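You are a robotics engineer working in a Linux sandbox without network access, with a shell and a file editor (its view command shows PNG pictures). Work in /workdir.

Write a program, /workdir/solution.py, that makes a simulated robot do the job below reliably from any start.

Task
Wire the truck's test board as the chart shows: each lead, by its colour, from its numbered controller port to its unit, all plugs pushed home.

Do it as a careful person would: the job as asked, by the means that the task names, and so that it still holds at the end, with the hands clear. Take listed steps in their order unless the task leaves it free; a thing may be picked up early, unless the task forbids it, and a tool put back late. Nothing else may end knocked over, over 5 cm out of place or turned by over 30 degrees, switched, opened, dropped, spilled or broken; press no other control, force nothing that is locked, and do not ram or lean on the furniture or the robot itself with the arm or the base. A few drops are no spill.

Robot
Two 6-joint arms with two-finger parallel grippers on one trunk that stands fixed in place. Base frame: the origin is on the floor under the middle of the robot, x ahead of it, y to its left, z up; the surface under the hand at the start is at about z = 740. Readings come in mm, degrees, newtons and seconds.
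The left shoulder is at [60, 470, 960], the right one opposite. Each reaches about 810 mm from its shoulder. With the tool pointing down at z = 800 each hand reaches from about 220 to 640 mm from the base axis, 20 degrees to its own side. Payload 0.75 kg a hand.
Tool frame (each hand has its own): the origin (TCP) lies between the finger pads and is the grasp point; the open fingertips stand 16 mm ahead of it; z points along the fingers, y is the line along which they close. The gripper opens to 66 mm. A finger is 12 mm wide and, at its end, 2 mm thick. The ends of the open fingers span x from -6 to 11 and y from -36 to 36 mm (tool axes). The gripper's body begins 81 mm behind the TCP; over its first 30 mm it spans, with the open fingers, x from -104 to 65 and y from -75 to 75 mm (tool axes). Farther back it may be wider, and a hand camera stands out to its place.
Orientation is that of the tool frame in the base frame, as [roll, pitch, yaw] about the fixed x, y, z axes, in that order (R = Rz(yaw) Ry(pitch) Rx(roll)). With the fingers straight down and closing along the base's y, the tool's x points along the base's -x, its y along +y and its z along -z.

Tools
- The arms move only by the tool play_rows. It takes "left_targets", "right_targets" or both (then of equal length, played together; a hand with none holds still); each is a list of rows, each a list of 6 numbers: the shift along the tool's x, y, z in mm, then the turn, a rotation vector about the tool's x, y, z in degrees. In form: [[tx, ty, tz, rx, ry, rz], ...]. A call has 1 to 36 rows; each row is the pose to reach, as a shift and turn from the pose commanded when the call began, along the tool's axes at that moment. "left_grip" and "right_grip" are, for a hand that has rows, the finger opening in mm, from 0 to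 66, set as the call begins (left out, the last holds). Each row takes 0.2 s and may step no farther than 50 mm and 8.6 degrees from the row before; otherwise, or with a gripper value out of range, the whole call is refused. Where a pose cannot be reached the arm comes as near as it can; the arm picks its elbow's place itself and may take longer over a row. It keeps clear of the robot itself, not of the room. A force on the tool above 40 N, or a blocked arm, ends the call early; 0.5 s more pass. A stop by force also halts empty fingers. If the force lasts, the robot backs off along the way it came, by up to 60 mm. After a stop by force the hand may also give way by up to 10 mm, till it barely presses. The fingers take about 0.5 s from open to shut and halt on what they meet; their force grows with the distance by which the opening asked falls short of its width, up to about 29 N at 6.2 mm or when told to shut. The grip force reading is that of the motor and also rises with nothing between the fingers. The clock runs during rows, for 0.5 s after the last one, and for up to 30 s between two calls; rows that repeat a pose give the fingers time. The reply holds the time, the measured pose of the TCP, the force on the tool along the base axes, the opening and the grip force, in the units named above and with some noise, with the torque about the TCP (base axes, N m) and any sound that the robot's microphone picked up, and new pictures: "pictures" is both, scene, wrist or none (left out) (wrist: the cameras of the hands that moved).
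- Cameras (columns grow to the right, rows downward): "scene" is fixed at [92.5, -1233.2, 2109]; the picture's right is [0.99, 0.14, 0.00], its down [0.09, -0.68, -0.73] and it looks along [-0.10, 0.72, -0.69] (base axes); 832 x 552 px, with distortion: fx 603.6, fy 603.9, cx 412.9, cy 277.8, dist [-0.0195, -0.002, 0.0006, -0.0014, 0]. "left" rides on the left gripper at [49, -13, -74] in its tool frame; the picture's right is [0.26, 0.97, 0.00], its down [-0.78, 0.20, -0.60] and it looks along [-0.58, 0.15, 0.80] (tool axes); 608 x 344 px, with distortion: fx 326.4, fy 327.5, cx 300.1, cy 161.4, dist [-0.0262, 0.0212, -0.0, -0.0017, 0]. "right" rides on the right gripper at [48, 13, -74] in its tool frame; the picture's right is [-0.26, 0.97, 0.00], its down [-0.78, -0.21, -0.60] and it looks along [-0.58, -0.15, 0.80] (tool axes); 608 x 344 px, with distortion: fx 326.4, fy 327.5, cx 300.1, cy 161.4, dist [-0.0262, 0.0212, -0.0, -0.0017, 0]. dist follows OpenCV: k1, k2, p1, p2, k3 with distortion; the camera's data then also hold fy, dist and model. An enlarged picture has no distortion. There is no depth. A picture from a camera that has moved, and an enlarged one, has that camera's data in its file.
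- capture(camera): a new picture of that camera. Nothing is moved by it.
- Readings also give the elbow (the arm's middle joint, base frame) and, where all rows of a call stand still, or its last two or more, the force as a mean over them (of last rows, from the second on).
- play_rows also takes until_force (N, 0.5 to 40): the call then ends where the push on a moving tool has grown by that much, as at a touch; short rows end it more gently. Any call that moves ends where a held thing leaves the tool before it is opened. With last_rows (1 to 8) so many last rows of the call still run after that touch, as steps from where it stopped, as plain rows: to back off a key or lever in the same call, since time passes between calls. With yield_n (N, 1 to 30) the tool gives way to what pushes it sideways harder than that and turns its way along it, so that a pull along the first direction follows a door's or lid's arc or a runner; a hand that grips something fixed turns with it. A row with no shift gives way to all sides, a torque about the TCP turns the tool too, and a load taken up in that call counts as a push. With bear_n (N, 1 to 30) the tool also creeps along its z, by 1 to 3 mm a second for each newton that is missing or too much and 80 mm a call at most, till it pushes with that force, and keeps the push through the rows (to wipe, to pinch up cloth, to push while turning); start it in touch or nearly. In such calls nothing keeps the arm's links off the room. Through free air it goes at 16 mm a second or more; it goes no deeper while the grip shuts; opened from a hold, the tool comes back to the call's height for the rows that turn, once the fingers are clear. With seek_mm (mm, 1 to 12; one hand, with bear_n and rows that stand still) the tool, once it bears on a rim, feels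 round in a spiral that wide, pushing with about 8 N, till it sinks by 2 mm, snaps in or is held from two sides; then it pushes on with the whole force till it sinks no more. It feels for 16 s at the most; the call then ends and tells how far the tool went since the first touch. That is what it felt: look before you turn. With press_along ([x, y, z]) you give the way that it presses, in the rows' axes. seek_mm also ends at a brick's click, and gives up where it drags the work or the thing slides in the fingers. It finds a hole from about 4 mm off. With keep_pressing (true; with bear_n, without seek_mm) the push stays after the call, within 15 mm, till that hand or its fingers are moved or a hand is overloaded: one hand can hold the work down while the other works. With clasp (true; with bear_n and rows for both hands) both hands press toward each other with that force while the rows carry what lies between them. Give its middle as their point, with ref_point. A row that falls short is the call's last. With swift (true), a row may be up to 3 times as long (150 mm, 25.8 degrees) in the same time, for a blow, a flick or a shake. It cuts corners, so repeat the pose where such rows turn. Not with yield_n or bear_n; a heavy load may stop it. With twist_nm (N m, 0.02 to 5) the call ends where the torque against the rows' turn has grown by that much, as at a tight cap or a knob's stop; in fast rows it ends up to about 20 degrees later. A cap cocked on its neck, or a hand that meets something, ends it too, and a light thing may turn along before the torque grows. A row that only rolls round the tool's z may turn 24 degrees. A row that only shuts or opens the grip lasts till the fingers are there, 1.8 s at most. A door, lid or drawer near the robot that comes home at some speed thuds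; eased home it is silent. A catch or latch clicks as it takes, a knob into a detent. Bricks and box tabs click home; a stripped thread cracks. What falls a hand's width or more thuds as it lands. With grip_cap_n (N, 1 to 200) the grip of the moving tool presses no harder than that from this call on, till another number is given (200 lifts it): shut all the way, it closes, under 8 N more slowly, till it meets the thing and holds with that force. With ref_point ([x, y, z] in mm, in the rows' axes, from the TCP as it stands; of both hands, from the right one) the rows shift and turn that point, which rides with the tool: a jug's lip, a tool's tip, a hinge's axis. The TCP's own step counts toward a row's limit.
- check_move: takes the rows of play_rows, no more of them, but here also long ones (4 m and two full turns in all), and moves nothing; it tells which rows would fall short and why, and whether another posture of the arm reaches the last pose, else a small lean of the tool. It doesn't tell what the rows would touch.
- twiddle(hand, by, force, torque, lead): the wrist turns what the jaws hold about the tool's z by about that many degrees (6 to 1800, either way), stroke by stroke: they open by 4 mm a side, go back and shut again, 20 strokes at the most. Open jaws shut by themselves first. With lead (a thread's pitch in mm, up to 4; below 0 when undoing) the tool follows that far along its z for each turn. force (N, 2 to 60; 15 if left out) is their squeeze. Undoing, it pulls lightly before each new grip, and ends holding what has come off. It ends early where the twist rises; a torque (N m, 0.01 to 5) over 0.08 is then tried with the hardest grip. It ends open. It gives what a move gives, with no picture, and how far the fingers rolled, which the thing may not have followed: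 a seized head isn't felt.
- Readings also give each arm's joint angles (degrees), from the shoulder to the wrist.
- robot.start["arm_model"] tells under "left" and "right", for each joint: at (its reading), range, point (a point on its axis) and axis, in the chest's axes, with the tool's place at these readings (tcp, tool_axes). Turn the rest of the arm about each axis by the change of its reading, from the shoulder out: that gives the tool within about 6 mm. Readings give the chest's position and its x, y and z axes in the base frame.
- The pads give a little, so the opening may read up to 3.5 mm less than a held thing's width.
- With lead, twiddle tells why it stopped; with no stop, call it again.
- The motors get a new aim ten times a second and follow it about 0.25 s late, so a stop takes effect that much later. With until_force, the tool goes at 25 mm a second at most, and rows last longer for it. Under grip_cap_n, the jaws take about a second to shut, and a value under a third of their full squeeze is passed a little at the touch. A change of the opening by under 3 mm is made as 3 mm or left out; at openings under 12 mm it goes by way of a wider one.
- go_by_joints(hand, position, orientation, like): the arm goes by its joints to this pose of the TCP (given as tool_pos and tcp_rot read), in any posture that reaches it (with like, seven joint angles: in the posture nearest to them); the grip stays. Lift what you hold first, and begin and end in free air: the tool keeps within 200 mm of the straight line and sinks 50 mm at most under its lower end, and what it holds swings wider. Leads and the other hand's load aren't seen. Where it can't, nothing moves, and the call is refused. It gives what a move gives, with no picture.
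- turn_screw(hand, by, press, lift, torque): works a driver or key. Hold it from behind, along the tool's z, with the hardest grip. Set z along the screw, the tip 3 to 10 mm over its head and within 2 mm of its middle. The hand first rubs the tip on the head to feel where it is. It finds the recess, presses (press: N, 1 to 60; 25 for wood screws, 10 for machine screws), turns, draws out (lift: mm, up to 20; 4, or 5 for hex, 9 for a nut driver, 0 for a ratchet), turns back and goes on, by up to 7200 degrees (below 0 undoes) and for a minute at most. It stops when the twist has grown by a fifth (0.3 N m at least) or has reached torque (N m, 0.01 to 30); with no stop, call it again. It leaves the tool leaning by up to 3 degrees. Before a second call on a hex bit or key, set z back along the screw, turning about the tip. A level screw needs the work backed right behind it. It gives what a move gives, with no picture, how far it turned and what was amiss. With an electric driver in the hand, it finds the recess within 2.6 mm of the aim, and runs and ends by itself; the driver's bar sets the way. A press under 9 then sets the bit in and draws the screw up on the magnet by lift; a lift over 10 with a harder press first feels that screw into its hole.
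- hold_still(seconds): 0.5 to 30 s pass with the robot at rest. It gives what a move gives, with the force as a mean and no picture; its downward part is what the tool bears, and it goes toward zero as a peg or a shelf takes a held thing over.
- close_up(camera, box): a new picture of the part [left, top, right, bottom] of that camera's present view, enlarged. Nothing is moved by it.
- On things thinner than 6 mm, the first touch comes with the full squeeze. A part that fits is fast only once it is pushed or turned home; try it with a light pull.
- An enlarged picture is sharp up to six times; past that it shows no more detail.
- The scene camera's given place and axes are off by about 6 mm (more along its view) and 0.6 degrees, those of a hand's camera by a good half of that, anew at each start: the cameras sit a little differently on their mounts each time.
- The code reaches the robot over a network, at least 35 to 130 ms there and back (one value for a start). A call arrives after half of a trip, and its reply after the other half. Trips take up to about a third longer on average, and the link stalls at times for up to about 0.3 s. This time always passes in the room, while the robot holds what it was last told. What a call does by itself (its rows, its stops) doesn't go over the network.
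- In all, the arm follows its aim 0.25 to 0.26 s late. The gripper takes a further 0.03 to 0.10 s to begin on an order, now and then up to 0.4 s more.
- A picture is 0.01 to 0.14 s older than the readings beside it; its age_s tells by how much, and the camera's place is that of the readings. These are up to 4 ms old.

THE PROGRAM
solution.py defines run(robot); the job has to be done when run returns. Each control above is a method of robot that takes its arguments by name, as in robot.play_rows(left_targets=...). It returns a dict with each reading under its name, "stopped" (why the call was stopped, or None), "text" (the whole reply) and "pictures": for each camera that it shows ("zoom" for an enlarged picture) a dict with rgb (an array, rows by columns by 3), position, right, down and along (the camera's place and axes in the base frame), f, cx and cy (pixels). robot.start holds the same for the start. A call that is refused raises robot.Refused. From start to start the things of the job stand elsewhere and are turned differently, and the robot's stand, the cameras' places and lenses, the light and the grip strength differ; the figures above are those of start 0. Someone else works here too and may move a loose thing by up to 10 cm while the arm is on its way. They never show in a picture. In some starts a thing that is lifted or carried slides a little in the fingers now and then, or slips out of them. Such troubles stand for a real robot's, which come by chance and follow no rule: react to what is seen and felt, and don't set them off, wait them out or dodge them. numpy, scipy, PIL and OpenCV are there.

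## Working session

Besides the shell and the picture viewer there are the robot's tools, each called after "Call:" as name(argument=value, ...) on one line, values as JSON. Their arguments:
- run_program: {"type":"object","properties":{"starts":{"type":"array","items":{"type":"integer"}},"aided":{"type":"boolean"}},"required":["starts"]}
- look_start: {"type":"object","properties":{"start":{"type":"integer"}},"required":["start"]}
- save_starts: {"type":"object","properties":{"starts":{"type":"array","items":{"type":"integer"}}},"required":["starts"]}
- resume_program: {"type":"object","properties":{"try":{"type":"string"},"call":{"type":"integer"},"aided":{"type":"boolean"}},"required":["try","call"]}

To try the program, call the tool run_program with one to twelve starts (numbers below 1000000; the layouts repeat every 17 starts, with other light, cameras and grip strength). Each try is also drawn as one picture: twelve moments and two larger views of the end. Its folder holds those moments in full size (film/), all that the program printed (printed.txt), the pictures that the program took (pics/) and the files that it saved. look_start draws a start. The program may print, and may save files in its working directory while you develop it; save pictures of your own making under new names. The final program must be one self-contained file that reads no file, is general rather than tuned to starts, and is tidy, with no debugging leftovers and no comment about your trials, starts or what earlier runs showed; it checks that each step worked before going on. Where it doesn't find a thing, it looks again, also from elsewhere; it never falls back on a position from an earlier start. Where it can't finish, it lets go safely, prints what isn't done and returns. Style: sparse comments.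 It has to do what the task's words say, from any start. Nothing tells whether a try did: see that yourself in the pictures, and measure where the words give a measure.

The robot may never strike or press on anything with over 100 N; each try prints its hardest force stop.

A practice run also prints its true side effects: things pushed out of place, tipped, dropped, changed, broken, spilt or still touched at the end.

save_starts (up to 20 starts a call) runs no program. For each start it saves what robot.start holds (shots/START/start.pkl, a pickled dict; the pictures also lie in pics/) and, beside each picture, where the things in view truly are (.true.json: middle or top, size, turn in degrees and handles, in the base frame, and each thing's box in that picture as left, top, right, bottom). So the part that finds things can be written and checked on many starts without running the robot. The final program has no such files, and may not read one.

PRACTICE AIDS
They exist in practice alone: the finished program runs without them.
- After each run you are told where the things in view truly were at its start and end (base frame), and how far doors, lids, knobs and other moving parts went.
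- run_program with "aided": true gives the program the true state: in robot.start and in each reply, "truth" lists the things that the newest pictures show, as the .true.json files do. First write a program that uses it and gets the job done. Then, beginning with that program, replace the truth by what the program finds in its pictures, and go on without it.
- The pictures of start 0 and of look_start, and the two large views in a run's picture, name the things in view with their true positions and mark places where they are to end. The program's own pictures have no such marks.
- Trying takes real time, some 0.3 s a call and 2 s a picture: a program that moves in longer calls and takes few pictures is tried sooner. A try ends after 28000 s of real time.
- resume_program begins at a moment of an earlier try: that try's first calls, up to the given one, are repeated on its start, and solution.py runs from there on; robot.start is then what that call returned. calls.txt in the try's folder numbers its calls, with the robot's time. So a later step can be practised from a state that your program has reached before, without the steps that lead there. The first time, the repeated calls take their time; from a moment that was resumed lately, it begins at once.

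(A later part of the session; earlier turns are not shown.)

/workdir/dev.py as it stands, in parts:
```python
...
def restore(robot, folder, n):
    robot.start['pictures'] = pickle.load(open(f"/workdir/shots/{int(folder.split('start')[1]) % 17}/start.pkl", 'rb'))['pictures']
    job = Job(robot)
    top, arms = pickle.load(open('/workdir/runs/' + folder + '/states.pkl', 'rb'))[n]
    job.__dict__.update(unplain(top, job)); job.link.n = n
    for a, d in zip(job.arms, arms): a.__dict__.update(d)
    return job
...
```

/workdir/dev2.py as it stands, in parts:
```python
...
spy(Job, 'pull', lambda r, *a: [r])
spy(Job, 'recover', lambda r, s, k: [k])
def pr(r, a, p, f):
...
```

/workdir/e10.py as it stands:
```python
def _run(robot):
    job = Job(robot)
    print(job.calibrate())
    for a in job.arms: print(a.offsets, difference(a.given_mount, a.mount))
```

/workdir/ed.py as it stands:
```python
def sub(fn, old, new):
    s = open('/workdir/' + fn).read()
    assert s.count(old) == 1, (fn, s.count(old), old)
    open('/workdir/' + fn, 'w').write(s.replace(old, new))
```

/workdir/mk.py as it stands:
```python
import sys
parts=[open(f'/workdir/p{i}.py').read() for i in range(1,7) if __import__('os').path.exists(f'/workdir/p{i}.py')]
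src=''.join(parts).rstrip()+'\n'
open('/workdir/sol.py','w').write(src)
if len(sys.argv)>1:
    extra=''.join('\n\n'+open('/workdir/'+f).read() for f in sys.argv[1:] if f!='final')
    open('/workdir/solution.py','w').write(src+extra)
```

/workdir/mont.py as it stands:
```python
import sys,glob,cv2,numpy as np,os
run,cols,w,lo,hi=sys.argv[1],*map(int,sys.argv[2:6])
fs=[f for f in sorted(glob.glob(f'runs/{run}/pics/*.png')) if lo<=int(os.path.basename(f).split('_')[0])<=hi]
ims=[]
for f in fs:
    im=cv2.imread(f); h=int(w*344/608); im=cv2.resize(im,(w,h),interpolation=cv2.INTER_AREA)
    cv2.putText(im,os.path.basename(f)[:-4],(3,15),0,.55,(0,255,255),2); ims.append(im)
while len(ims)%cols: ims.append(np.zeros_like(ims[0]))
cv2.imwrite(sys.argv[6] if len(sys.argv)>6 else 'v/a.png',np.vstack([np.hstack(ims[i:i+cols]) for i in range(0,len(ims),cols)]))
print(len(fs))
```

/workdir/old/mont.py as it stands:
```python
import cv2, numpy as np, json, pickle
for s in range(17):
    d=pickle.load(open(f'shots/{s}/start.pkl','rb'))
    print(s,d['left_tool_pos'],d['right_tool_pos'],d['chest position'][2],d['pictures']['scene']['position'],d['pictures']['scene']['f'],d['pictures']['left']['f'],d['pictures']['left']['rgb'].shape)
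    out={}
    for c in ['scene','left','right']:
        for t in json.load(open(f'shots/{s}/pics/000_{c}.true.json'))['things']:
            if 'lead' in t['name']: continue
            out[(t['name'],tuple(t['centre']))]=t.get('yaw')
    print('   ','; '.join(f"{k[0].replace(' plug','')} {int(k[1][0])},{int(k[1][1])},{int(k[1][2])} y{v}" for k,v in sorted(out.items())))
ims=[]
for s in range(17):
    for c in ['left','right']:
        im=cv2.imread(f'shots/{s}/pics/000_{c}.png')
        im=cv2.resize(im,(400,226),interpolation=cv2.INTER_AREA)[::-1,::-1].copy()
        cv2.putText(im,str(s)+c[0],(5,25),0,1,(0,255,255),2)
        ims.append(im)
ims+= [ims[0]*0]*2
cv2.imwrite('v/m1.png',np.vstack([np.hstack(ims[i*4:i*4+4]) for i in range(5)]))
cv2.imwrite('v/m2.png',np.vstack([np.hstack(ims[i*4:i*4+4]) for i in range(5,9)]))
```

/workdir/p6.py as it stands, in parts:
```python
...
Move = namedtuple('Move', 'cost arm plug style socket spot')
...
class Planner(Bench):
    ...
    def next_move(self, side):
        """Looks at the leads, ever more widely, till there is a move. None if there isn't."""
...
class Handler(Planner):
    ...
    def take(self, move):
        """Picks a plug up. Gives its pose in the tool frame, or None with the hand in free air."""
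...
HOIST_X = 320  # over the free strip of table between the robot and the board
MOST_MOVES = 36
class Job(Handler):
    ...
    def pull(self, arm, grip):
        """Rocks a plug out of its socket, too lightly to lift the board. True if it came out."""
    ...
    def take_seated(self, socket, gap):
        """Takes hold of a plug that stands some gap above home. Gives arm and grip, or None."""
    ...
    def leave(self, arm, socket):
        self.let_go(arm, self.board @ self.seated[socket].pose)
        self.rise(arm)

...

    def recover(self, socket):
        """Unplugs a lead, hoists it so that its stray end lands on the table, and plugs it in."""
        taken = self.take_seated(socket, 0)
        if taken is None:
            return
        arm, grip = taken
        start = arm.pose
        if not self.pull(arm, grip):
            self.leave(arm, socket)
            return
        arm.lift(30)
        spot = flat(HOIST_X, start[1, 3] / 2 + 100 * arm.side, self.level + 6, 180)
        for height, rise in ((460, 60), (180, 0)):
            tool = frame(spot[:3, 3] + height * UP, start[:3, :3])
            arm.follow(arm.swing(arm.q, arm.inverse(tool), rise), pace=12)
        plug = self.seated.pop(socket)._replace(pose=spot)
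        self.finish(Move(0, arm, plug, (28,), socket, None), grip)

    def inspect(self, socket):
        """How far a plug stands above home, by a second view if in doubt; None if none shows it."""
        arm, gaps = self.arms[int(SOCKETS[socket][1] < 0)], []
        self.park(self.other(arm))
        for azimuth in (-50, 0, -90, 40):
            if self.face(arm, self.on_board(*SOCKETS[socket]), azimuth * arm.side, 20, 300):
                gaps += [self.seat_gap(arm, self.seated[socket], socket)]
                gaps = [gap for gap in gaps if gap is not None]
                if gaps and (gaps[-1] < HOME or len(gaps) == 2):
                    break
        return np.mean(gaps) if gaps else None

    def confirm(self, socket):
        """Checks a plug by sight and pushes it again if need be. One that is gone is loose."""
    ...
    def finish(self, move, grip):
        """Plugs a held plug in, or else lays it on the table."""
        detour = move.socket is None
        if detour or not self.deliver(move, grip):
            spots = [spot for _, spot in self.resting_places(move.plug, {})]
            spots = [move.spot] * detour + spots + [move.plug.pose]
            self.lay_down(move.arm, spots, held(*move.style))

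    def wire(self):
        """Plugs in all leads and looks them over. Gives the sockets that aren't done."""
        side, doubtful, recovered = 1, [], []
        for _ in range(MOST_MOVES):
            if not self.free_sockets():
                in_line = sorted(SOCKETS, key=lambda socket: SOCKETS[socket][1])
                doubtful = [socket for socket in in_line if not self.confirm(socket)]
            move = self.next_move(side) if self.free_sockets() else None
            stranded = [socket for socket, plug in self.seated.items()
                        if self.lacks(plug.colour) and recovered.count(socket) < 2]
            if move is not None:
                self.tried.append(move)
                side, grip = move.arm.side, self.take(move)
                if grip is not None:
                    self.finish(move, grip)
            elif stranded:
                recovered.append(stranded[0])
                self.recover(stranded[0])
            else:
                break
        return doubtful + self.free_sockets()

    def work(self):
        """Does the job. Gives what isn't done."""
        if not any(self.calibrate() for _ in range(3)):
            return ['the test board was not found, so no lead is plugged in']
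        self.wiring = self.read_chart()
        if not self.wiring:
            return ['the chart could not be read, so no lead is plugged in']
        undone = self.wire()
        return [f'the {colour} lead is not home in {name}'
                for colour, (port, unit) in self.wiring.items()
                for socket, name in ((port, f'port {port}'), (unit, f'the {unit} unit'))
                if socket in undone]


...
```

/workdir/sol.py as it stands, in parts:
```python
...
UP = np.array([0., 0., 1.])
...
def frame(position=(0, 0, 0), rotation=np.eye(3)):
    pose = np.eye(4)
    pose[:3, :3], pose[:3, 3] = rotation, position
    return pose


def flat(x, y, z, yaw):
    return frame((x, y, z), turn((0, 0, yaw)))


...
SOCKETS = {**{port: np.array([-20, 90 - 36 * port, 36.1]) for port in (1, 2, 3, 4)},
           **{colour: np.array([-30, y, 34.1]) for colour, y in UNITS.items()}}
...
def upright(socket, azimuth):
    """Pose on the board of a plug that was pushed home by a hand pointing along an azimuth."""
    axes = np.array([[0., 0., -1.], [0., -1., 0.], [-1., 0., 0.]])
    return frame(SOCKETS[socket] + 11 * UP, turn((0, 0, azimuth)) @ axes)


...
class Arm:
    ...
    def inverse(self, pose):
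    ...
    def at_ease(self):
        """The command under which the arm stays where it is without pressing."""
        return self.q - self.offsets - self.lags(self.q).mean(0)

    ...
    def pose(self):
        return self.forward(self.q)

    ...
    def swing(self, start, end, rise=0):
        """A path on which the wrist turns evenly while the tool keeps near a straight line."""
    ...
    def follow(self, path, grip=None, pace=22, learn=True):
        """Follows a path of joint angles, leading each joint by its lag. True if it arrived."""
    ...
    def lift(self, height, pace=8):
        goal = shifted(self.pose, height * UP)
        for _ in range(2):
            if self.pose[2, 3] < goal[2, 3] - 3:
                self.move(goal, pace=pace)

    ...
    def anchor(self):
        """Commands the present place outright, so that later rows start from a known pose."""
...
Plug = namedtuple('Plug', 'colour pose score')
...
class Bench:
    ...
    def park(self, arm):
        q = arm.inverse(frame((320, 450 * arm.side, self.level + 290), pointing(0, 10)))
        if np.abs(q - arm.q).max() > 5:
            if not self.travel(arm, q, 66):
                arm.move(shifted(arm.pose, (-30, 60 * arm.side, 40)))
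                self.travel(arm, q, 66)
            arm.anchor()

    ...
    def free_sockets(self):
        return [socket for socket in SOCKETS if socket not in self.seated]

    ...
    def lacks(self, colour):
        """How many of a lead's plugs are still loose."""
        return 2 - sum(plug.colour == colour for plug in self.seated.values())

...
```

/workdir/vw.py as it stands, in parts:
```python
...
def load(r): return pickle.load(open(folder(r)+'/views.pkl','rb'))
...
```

Call:
resume_program(try="052_start158", call=560)

```text
start 158: the program ran to its end; ended at 1259 s after 114 calls; force stops 0; side effects: none; picture: runs/057_start158/film.png
truly, at the start (base frame, mm): orange lead middle [325.0, 30.0, 743.0]; orange plug middle [336.0, 203.0, 746.0], turned -80.0 degrees; orange plug middle [311.0, -142.0, 746.0], turned -95.0 degrees; yellow lead middle [314.0, -46.0, 743.0]; yellow plug middle [311.0, 127.0, 746.0], turned -73.0 degrees; yellow plug middle [314.0, -218.0, 746.0], turned -103.0 degrees; red lead middle [397.0, 10.0, 743.0]; red plug middle [383.0, 182.0, 746.0], turned -61.0 degrees; red plug middle [409.0, -162.0, 746.0], turned -114.0 degrees; blue lead middle [387.0, -119.0, 743.0]; blue plug middle [366.0, 52.0, 746.0], turned -63.0 degrees; blue plug middle [407.0, -291.0, 746.0], turned -101.0 degrees; printed battery cover middle [430.0, 310.0, 749.0], turned -85.0 degrees; spares box right front ear middle [375.0, 387.0, 741.0], turned to -0.0 degrees (shut 90.0, open 0.0); test board middle [558.0, -62.0, 768.0], turned -92.0 degrees; spares box right side middle [464.0, 387.0, 741.0], turned to -0.0 degrees (shut 90.0, open 0.0)
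truly, at the end (base frame, mm): orange lead middle [528.0, 33.0, 806.0]; orange plug middle [539.0, 154.0, 785.0], turned -5.0 degrees; orange plug middle [540.0, -79.0, 787.0], turned -163.0 degrees; yellow lead middle [578.0, 47.0, 844.0]; yellow plug middle [535.0, 69.0, 784.0], turned -105.0 degrees; yellow plug middle [543.0, -7.0, 786.0], turned -78.0 degrees; red lead middle [522.0, -100.0, 808.0]; red plug middle [526.0, -190.0, 785.0], turned 101.0 degrees; red plug middle [539.0, -115.0, 787.0], turned -168.0 degrees; blue lead middle [535.0, -170.0, 825.0]; blue plug middle [523.0, -275.0, 785.0], turned -3.0 degrees; spares box inner wall middle [316.0, 500.0, 741.0], turned to -0.0 degrees (shut 90.0, open 0.0); spares box wall top middle [345.0, 500.0, 741.0], turned to -0.0 degrees (shut 90.0, open 0.0); spares box front wall middle [375.0, 500.0, 741.0], turned to -0.0 degrees (shut 90.0, open 0.0); spares box right front ear middle [375.0, 387.0, 741.0], turned to -0.0 degrees (shut 90.0, open 0.0); spares box middle [464.0, 500.0, 741.0], turned -90.0 degrees
truly, parts that move: spares box right front ear turns from 90 (shut) to 0 (open) degrees: -0 at the start, -0 to -0 on the way, -0 at the end; spares box right side turns from 90 (shut) to 0 (open) degrees: -0 at the start, -0 to -0 on the way, -0 at the end; spares box inner wall turns from 90 (shut) to 0 (open) degrees: -0 at the start, -0 to -0 on the way, -0 at the end; spares box wall top turns from 90 (shut) to 0 (open) degrees: -0 at the start, -0 to -0 on the way, -0 at the end; spares box front wall turns from 90 (shut) to 0 (open) degrees: -0 at the start, -0 to -0 on the way, -0 at the end; spares box right back ear turns from 90 (shut) to 0 (open) degrees: 0 at the start, 0 to 0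 on the way, 0 at the end
[]
8 seated 279s cpu 7s
```

```bash
cd /workdir && python - <<'EOF'
from ed import sub
s=open('p6.py').read()
a=s.index("    def recover(self, socket):"); b=s.index("    def inspect(self, socket):")
new='''    def replug(self, socket):
        """Pulls a plug and plugs it in anew. A hoist brings a stray other end back to the table."""
        taken = self.take_seated(socket, 0)
        if taken is None:
            return
        arm, grip = taken
        if not self.pull(arm, grip):
            self.leave(arm, socket)
            return
        arm.lift(30)
        spot = flat(HOIST_X, arm.pose[1, 3] / 2 + 100 * arm.side, self.level + 6, 180)
        if self.lacks(self.seated[socket].colour):
            for height, rise in ((460, 60), (180, 0)):
                tool = frame(spot[:3, 3] + height * UP, arm.pose[:3, :3])
                arm.follow(arm.swing(arm.q, arm.inverse(tool), rise), pace=12)
        plug = self.seated.pop(socket)._replace(pose=spot)
        self.finish(Move(0, arm, plug, (28,), socket, None), grip)

'''
s=s[:a]+s[b:]
a=s.index("    def wire(self):"); b=s.index("    def work(self):")
wire='''    def wire(self):
        """Plugs in all leads and looks them over. Gives the sockets that aren't done."""
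        side, doubtful, replugged = 1, [], []
        for _ in range(MOST_MOVES):
            if not self.free_sockets():
                in_line = sorted(SOCKETS, key=lambda socket: SOCKETS[socket][1])
                doubtful = [socket for socket in in_line if not self.confirm(socket)]
            move = self.next_move(side) if self.free_sockets() else None
            if move is not None:
                self.tried.append(move)
                side, grip = move.arm.side, self.take(move)
                if grip is not None:
                    self.finish(move, grip)
                continue
            stuck = [socket for socket, plug in self.seated.items() if replugged.count(socket) < 2
                     and (socket in doubtful or self.lacks(plug.colour))]
            if not stuck:
                break
            replugged.append(stuck[0])
            self.replug(stuck[0])
        return doubtful + self.free_sockets()

'''
s=s[:a]+new+wire+s[b:]
open('p6.py','w').write(s)
sub('dev2.py',"'recover'","'replug'")
EOF
cat > e14.py <<'EOF'
def _run(robot):
    import glob
    folder = sorted(glob.glob('/workdir/runs/058_start134'))[0].split('/')[-1]
    S = pickle.load(open(f'/workdir/runs/{folder}/states.pkl', 'rb'))
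    job = restore(robot, folder, max(S))
    job.link.n = 555
    job.wiring = {'yellow': (1, 'green'), 'blue': (2, 'purple'), 'orange': (3, 'blue'), 'red': (4, 'red')}
    job.seated = {s: Plug(c, upright(s, -12), 1) for c, ss in job.wiring.items() for s in ss}
    for a in job.arms:
        a.command = a.at_ease(); a.anchor()
    print(job.inspect(2))
    job.replug(2)
    print(job.wire())
    for a in job.arms: job.park(a)
EOF
python - <<'EOF'
import glob,os
calls=[l.split() for l in open('/workdir/runs/052_start134/calls.txt')]
pics=sorted(os.path.basename(f) for f in glob.glob('/workdir/runs/052_start134/pics/*.png'))[3:]
k=[c for c in calls if c[3] in('capture','close_up')]
for c,p in zip(k,pics):
    if 600<int(p[:3])<630: print(c,p)
EOF
python mk.py dev.py dev2.py e10.py
```

```text
['553', '966.8', 's', 'close_up'] 607_zoom.png
['558', '980.0', 's', 'close_up'] 612_zoom.png
['560', '982.2', 's', 'close_up'] 614_zoom.png
['562', '984.2', 's', 'close_up'] 616_zoom.png
['564', '985.9', 's', 'close_up'] 618_zoom.png
['568', '994.7', 's', 'close_up'] 623_zoom.png
['570', '998.9', 's', 'close_up'] 625_zoom.png
['574', '1006.2', 's', 'close_up'] 629_zoom.png
```

Call:
run_program(starts=[134])

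```text
start 134: the program ran to its end; ended at 82 s after 52 calls; force stops 0; side effects: none; picture: runs/058_start134/film.png
truly, at the start (base frame, mm): orange lead middle [334.0, 215.0, 743.0]; orange plug middle [349.0, 387.0, 746.0], turned -86.0 degrees; orange plug middle [316.0, 43.0, 746.0], turned -114.0 degrees; yellow lead middle [280.0, 140.0, 743.0]; yellow plug middle [271.0, 313.0, 746.0], turned -77.0 degrees; yellow plug middle [288.0, -32.0, 746.0], turned -106.0 degrees; red lead middle [382.0, 196.0, 743.0]; red plug middle [385.0, 369.0, 746.0], turned -67.0 degrees; red plug middle [377.0, 24.0, 746.0], turned -119.0 degrees; blue lead middle [360.0, 93.0, 743.0]; blue plug middle [350.0, 266.0, 746.0], turned -71.0 degrees; blue plug middle [367.0, -79.0, 746.0], turned -104.0 degrees; test board middle [494.0, 126.0, 768.0], turned -87.0 degrees; printed battery cover middle [380.0, 460.0, 749.0], turned -85.0 degrees; spares box right front ear middle [325.0, 537.0, 741.0], turned to -0.0 degrees (shut 90.0, open 0.0); spares box right side middle [414.0, 537.0, 741.0], turned to -0.0 degrees (shut 90.0, open 0.0)
truly, at the end (base frame, mm): orange lead middle [334.0, 215.0, 743.0]; orange plug middle [349.0, 387.0, 746.0], turned -86.0 degrees; orange plug middle [316.0, 43.0, 746.0], turned -114.0 degrees; yellow lead middle [280.0, 140.0, 743.0]; yellow plug middle [271.0, 313.0, 746.0], turned -77.0 degrees; yellow plug middle [288.0, -32.0, 746.0], turned -106.0 degrees; red lead middle [382.0, 196.0, 743.0]; red plug middle [385.0, 369.0, 746.0], turned -67.0 degrees; red plug middle [377.0, 24.0, 746.0], turned -119.0 degrees; blue lead middle [360.0, 93.0, 743.0]; blue plug middle [350.0, 266.0, 746.0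], turned -71.0 degrees; blue plug middle [367.0, -79.0, 746.0], turned -104.0 degrees; test board middle [494.0, 126.0, 768.0], turned -87.0 degrees; printed battery cover middle [380.0, 460.0, 749.0], turned -85.0 degrees; wiring chart middle [750.0, 119.0, 873.0], turned -74.0 degrees; spares box right front ear middle [325.0, 537.0, 741.0], turned to -0.0 degrees (shut 90.0, open 0.0)
truly, parts that move: spares box right front ear turns from 90 (shut) to 0 (open) degrees: -0 at the start, -0 to -0 on the way, -0 at the end; spares box right side turns from 90 (shut) to 0 (open) degrees: -0 at the start, -0 to -0 on the way, -0 at the end; spares box wall top turns from 90 (shut) to 0 (open) degrees: -0 at the start, -0 to -0 on the way, -0 at the end
True
[ 0.31  0.39 -0.51  1.64 -2.53 -0.94] [-0.46 -0.98 -3.14 -0.56  0.19 -0.16]
[-0.32  0.28 -0.2  -1.27  0.52 -0.37] [ 0.48 -1.77 -6.92 -0.24  0.2   0.5 ]
0 seated 75s cpu 11s
```

```bash
cd /workdir && sed -i 's/job.link.n = 555/job.link.n = 558/' e14.py && python mk.py dev.py dev2.py e14.py
```

```text
(no output)
```

Call:
resume_program(try="052_start134", call=558)

```text
start 134: the program ran to its end; ended at 1188 s after 118 calls; force stops 0; side effects: none; picture: runs/059_start134/film.png
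truly, at the start (base frame, mm): orange lead middle [334.0, 215.0, 743.0]; orange plug middle [349.0, 387.0, 746.0], turned -86.0 degrees; orange plug middle [316.0, 43.0, 746.0], turned -114.0 degrees; yellow lead middle [280.0, 140.0, 743.0]; yellow plug middle [271.0, 313.0, 746.0], turned -77.0 degrees; yellow plug middle [288.0, -32.0, 746.0], turned -106.0 degrees; red lead middle [382.0, 196.0, 743.0]; red plug middle [385.0, 369.0, 746.0], turned -67.0 degrees; red plug middle [377.0, 24.0, 746.0], turned -119.0 degrees; blue lead middle [360.0, 93.0, 743.0]; blue plug middle [350.0, 266.0, 746.0], turned -71.0 degrees; blue plug middle [367.0, -79.0, 746.0], turned -104.0 degrees; test board middle [494.0, 126.0, 768.0], turned -87.0 degrees; printed battery cover middle [380.0, 460.0, 749.0], turned -85.0 degrees; spares box right front ear middle [325.0, 537.0, 741.0], turned to -0.0 degrees (shut 90.0, open 0.0); spares box right side middle [414.0, 537.0, 741.0], turned to -0.0 degrees (shut 90.0, open 0.0)
truly, at the end (base frame, mm): orange lead middle [463.0, 207.0, 803.0]; orange plug middle [478.0, 107.0, 787.0], turned -15.0 degrees; orange plug middle [457.0, 338.0, 785.0], turned -148.0 degrees; yellow lead middle [490.0, 242.0, 866.0]; yellow plug middle [461.0, 254.0, 785.0], turned 6.0 degrees; yellow plug middle [475.0, 178.0, 787.0], turned 168.0 degrees; red lead middle [502.0, -4.0, 831.0]; red plug middle [473.0, -6.0, 784.0], turned -12.0 degrees; red plug middle [480.0, 70.0, 787.0], turned -101.0 degrees; blue lead middle [491.0, 22.0, 852.0]; blue plug middle [477.0, 142.0, 787.0], turned -10.0 degrees; blue plug middle [477.0, -91.0, 785.0], turned -162.0 degrees; trailer wheel middle [465.0, -506.0, 790.0], turned -90.0 degrees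; printed battery cover middle [380.0, 460.0, 749.0], turned -85.0 degrees; spares box right front ear middle [325.0, 537.0, 741.0], turned to -0.0 degrees (shut 90.0, open 0.0); spares box right side middle [414.0, 537.0, 741.0], turned to -0.0 degrees (shut 90.0, open 0.0)
truly, parts that move: spares box right front ear turns from 90 (shut) to 0 (open) degrees: -0 at the start, -0 to -0 on the way, -0 at the end; spares box right side turns from 90 (shut) to 0 (open) degrees: -0 at the start, -0 to -0 on the way, -0 at the end; spares box wall top turns from 90 (shut) to 0 (open) degrees: -0 at the start, -0 to -0 on the way, -0 at the end; spares box right back ear turns from 90 (shut) to 0 (open) degrees: 0 at the start, 0 to 0 on the way, 0 at the end
1.28226913241474
[]
8 seated 1732s cpu 7s
```

```bash
cd /workdir; grep -E "inspect|pull|replug|over_lead|sweep|press_again|seat_gap|enters|STOP|heard" runs/059_start134/log.txt | cut -c1-110; python mont.py 059_start134 5 380 1 9999
```

```text
[564 v0] seat_gap 1.3 0.77/221 0.94/99 0.93/99 0.93/99 0.90/94 
[566 v1] seat_gap 1.2 0.77/151 0.95/98 0.95/98 0.95/99 0.41/42 
[566 v1] inspect 2 1.28226913241474
  call 574 heard: pop
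[575 v2] pull True
[595 v6] over_lead False
[598 v6] enters True [-1.3 -0.4 -3.3]
  call 601 heard: snap
[608 v7] seat_gap 2.0 0.68/188 0.80/76 0.81/75 0.82/78 0.82/77 
[613 v8] seat_gap 2.0 0.75/220 0.96/97 0.96/99 0.96/98 0.96/100 
[615 v9] seat_gap 2.7 0.78/153 0.97/100 0.97/99 0.97/98 0.97/101 
[615 v9] inspect 2 2.3411084930762627
[630 v10] press_again 2 2.3411084930762627 ()
[632 v11] seat_gap 2.0 0.75/222 0.94/97 0.95/101 0.94/99 0.95/101 
[634 v12] seat_gap 2.8 0.76/149 0.95/99 0.95/98 0.95/98 0.96/100 
[634 v12] inspect 2 2.3989333295261304
[652 v13] press_again 2 2.3989333295261304 (-24, 24, 0)
[654 v14] seat_gap 0.7 0.75/222 0.83/84 0.86/89 0.84/86 0.79/82 
[654 v14] inspect 2 0.7203259243733555
[654 v14] replug 2
[658 v15] seat_gap 0.6 0.89/253 0.86/90 0.86/90 0.65/69 0.38/41 
[658 v15] inspect purple 0.5665026625995324
[660 v16] seat_gap -0.3 0.77/219 0.76/84 0.73/76 0.56/58 0.44/46 
[660 v16] inspect red -0.2583382386296762
[662 v17] seat_gap 0.2 0.77/187 0.93/103 0.94/103 0.89/94 0.38/41 
[662 v17] inspect 4 0.2239986398064957
[664 v18] seat_gap 0.2 0.78/181 0.92/97 0.91/98 0.50/54 0.45/49 
[664 v18] inspect 3 0.23981865491634835
[668 v19] seat_gap 0.7 0.77/223 0.83/86 0.83/85 0.83/86 0.59/61 
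[668 v19] inspect 2 0.7438238882726864
[670 v20] seat_gap 0.1 0.80/211 0.79/82 0.79/81 0.48/50 0.49/52 
[670 v20] inspect 1 0.14093564359973243
[672 v21] seat_gap -0.1 0.77/200 0.93/100 0.89/97 0.86/89 0.36/38 
[672 v21] inspect green -0.1399115288096482
[674 v22] seat_gap 0.7 0.79/176 0.72/78 0.69/72 0.72/77 0.49/53 
[674 v22] inspect blue 0.7250172570151108
24
```

View /workdir/v/a.png

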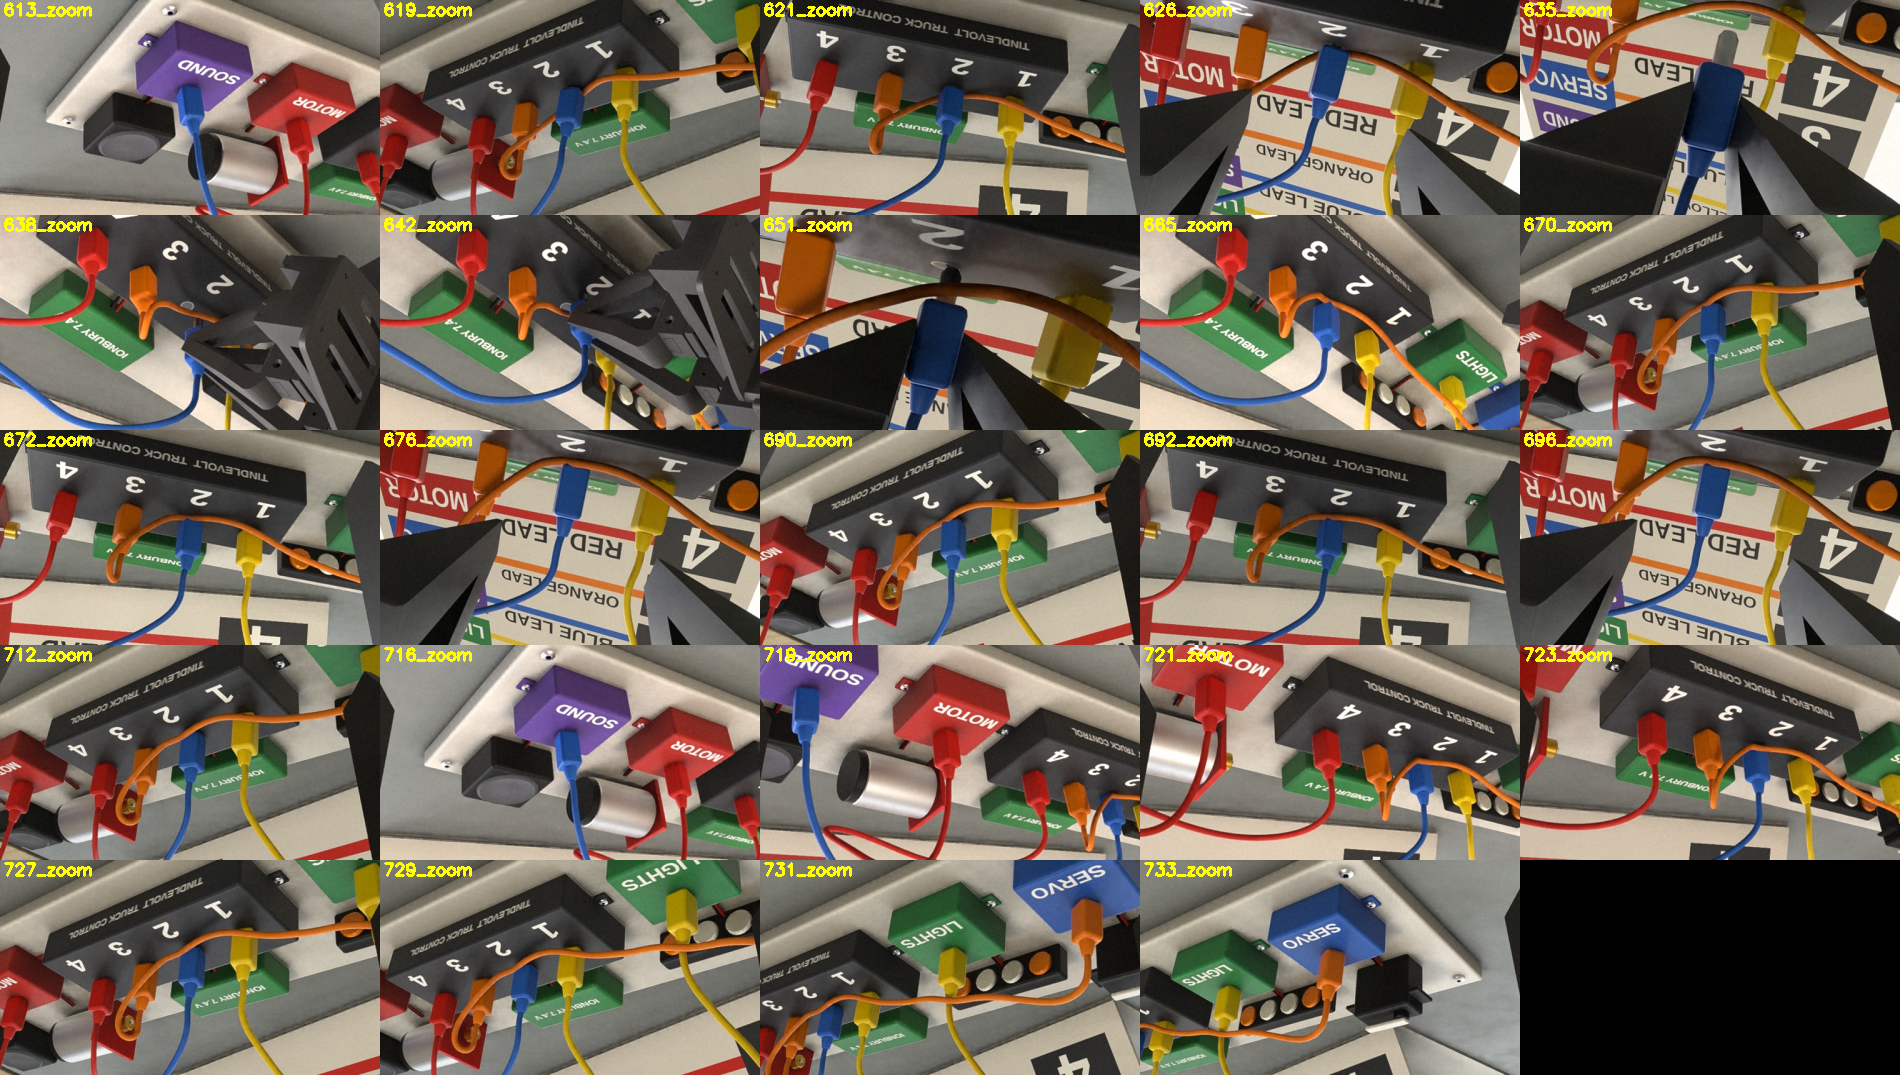

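```bash
cd /workdir && mkdir -p old/v54 && cp p?.py old/v54/ && python mk.py dev.py dev2.py; python -c "
print([(n,n%17) for n in (175,174,151,192,191,168,190,149,145,209)])"; cat an.sh
```

```text
[(175, 5), (174, 4), (151, 15), (192, 5), (191, 4), (168, 15), (190, 3), (149, 13), (145, 9), (209, 5)]
#!/bin/bash
# anomalies of a batch: an.sh NNN
for d in runs/$1_start*; do
echo "== $d moves $(grep -c ' plan ' $d/log.txt) snaps $(grep -c 'heard: snap' $d/log.txt) misses $(grep -c 'enters False' $d/log.txt) push $(grep ' push ' $d/log.txt | awk '{printf "%s%s ", substr($4,1,1), $5}') gaps $(grep ' inspect ' $d/log.txt | awk '{printf "%.1f ", $5}')"
grep -E "take False|SHORT|plug_in False|STOP|REFUSED|FAILED|Error|carry False|in_hand none|pinches True|press_again|close_look None|sight_plug none|seat_gap None|array|heard: [^s]|calibrate False|read_chart None" $d/log.txt | cut -c1-${W:-110}
done
```

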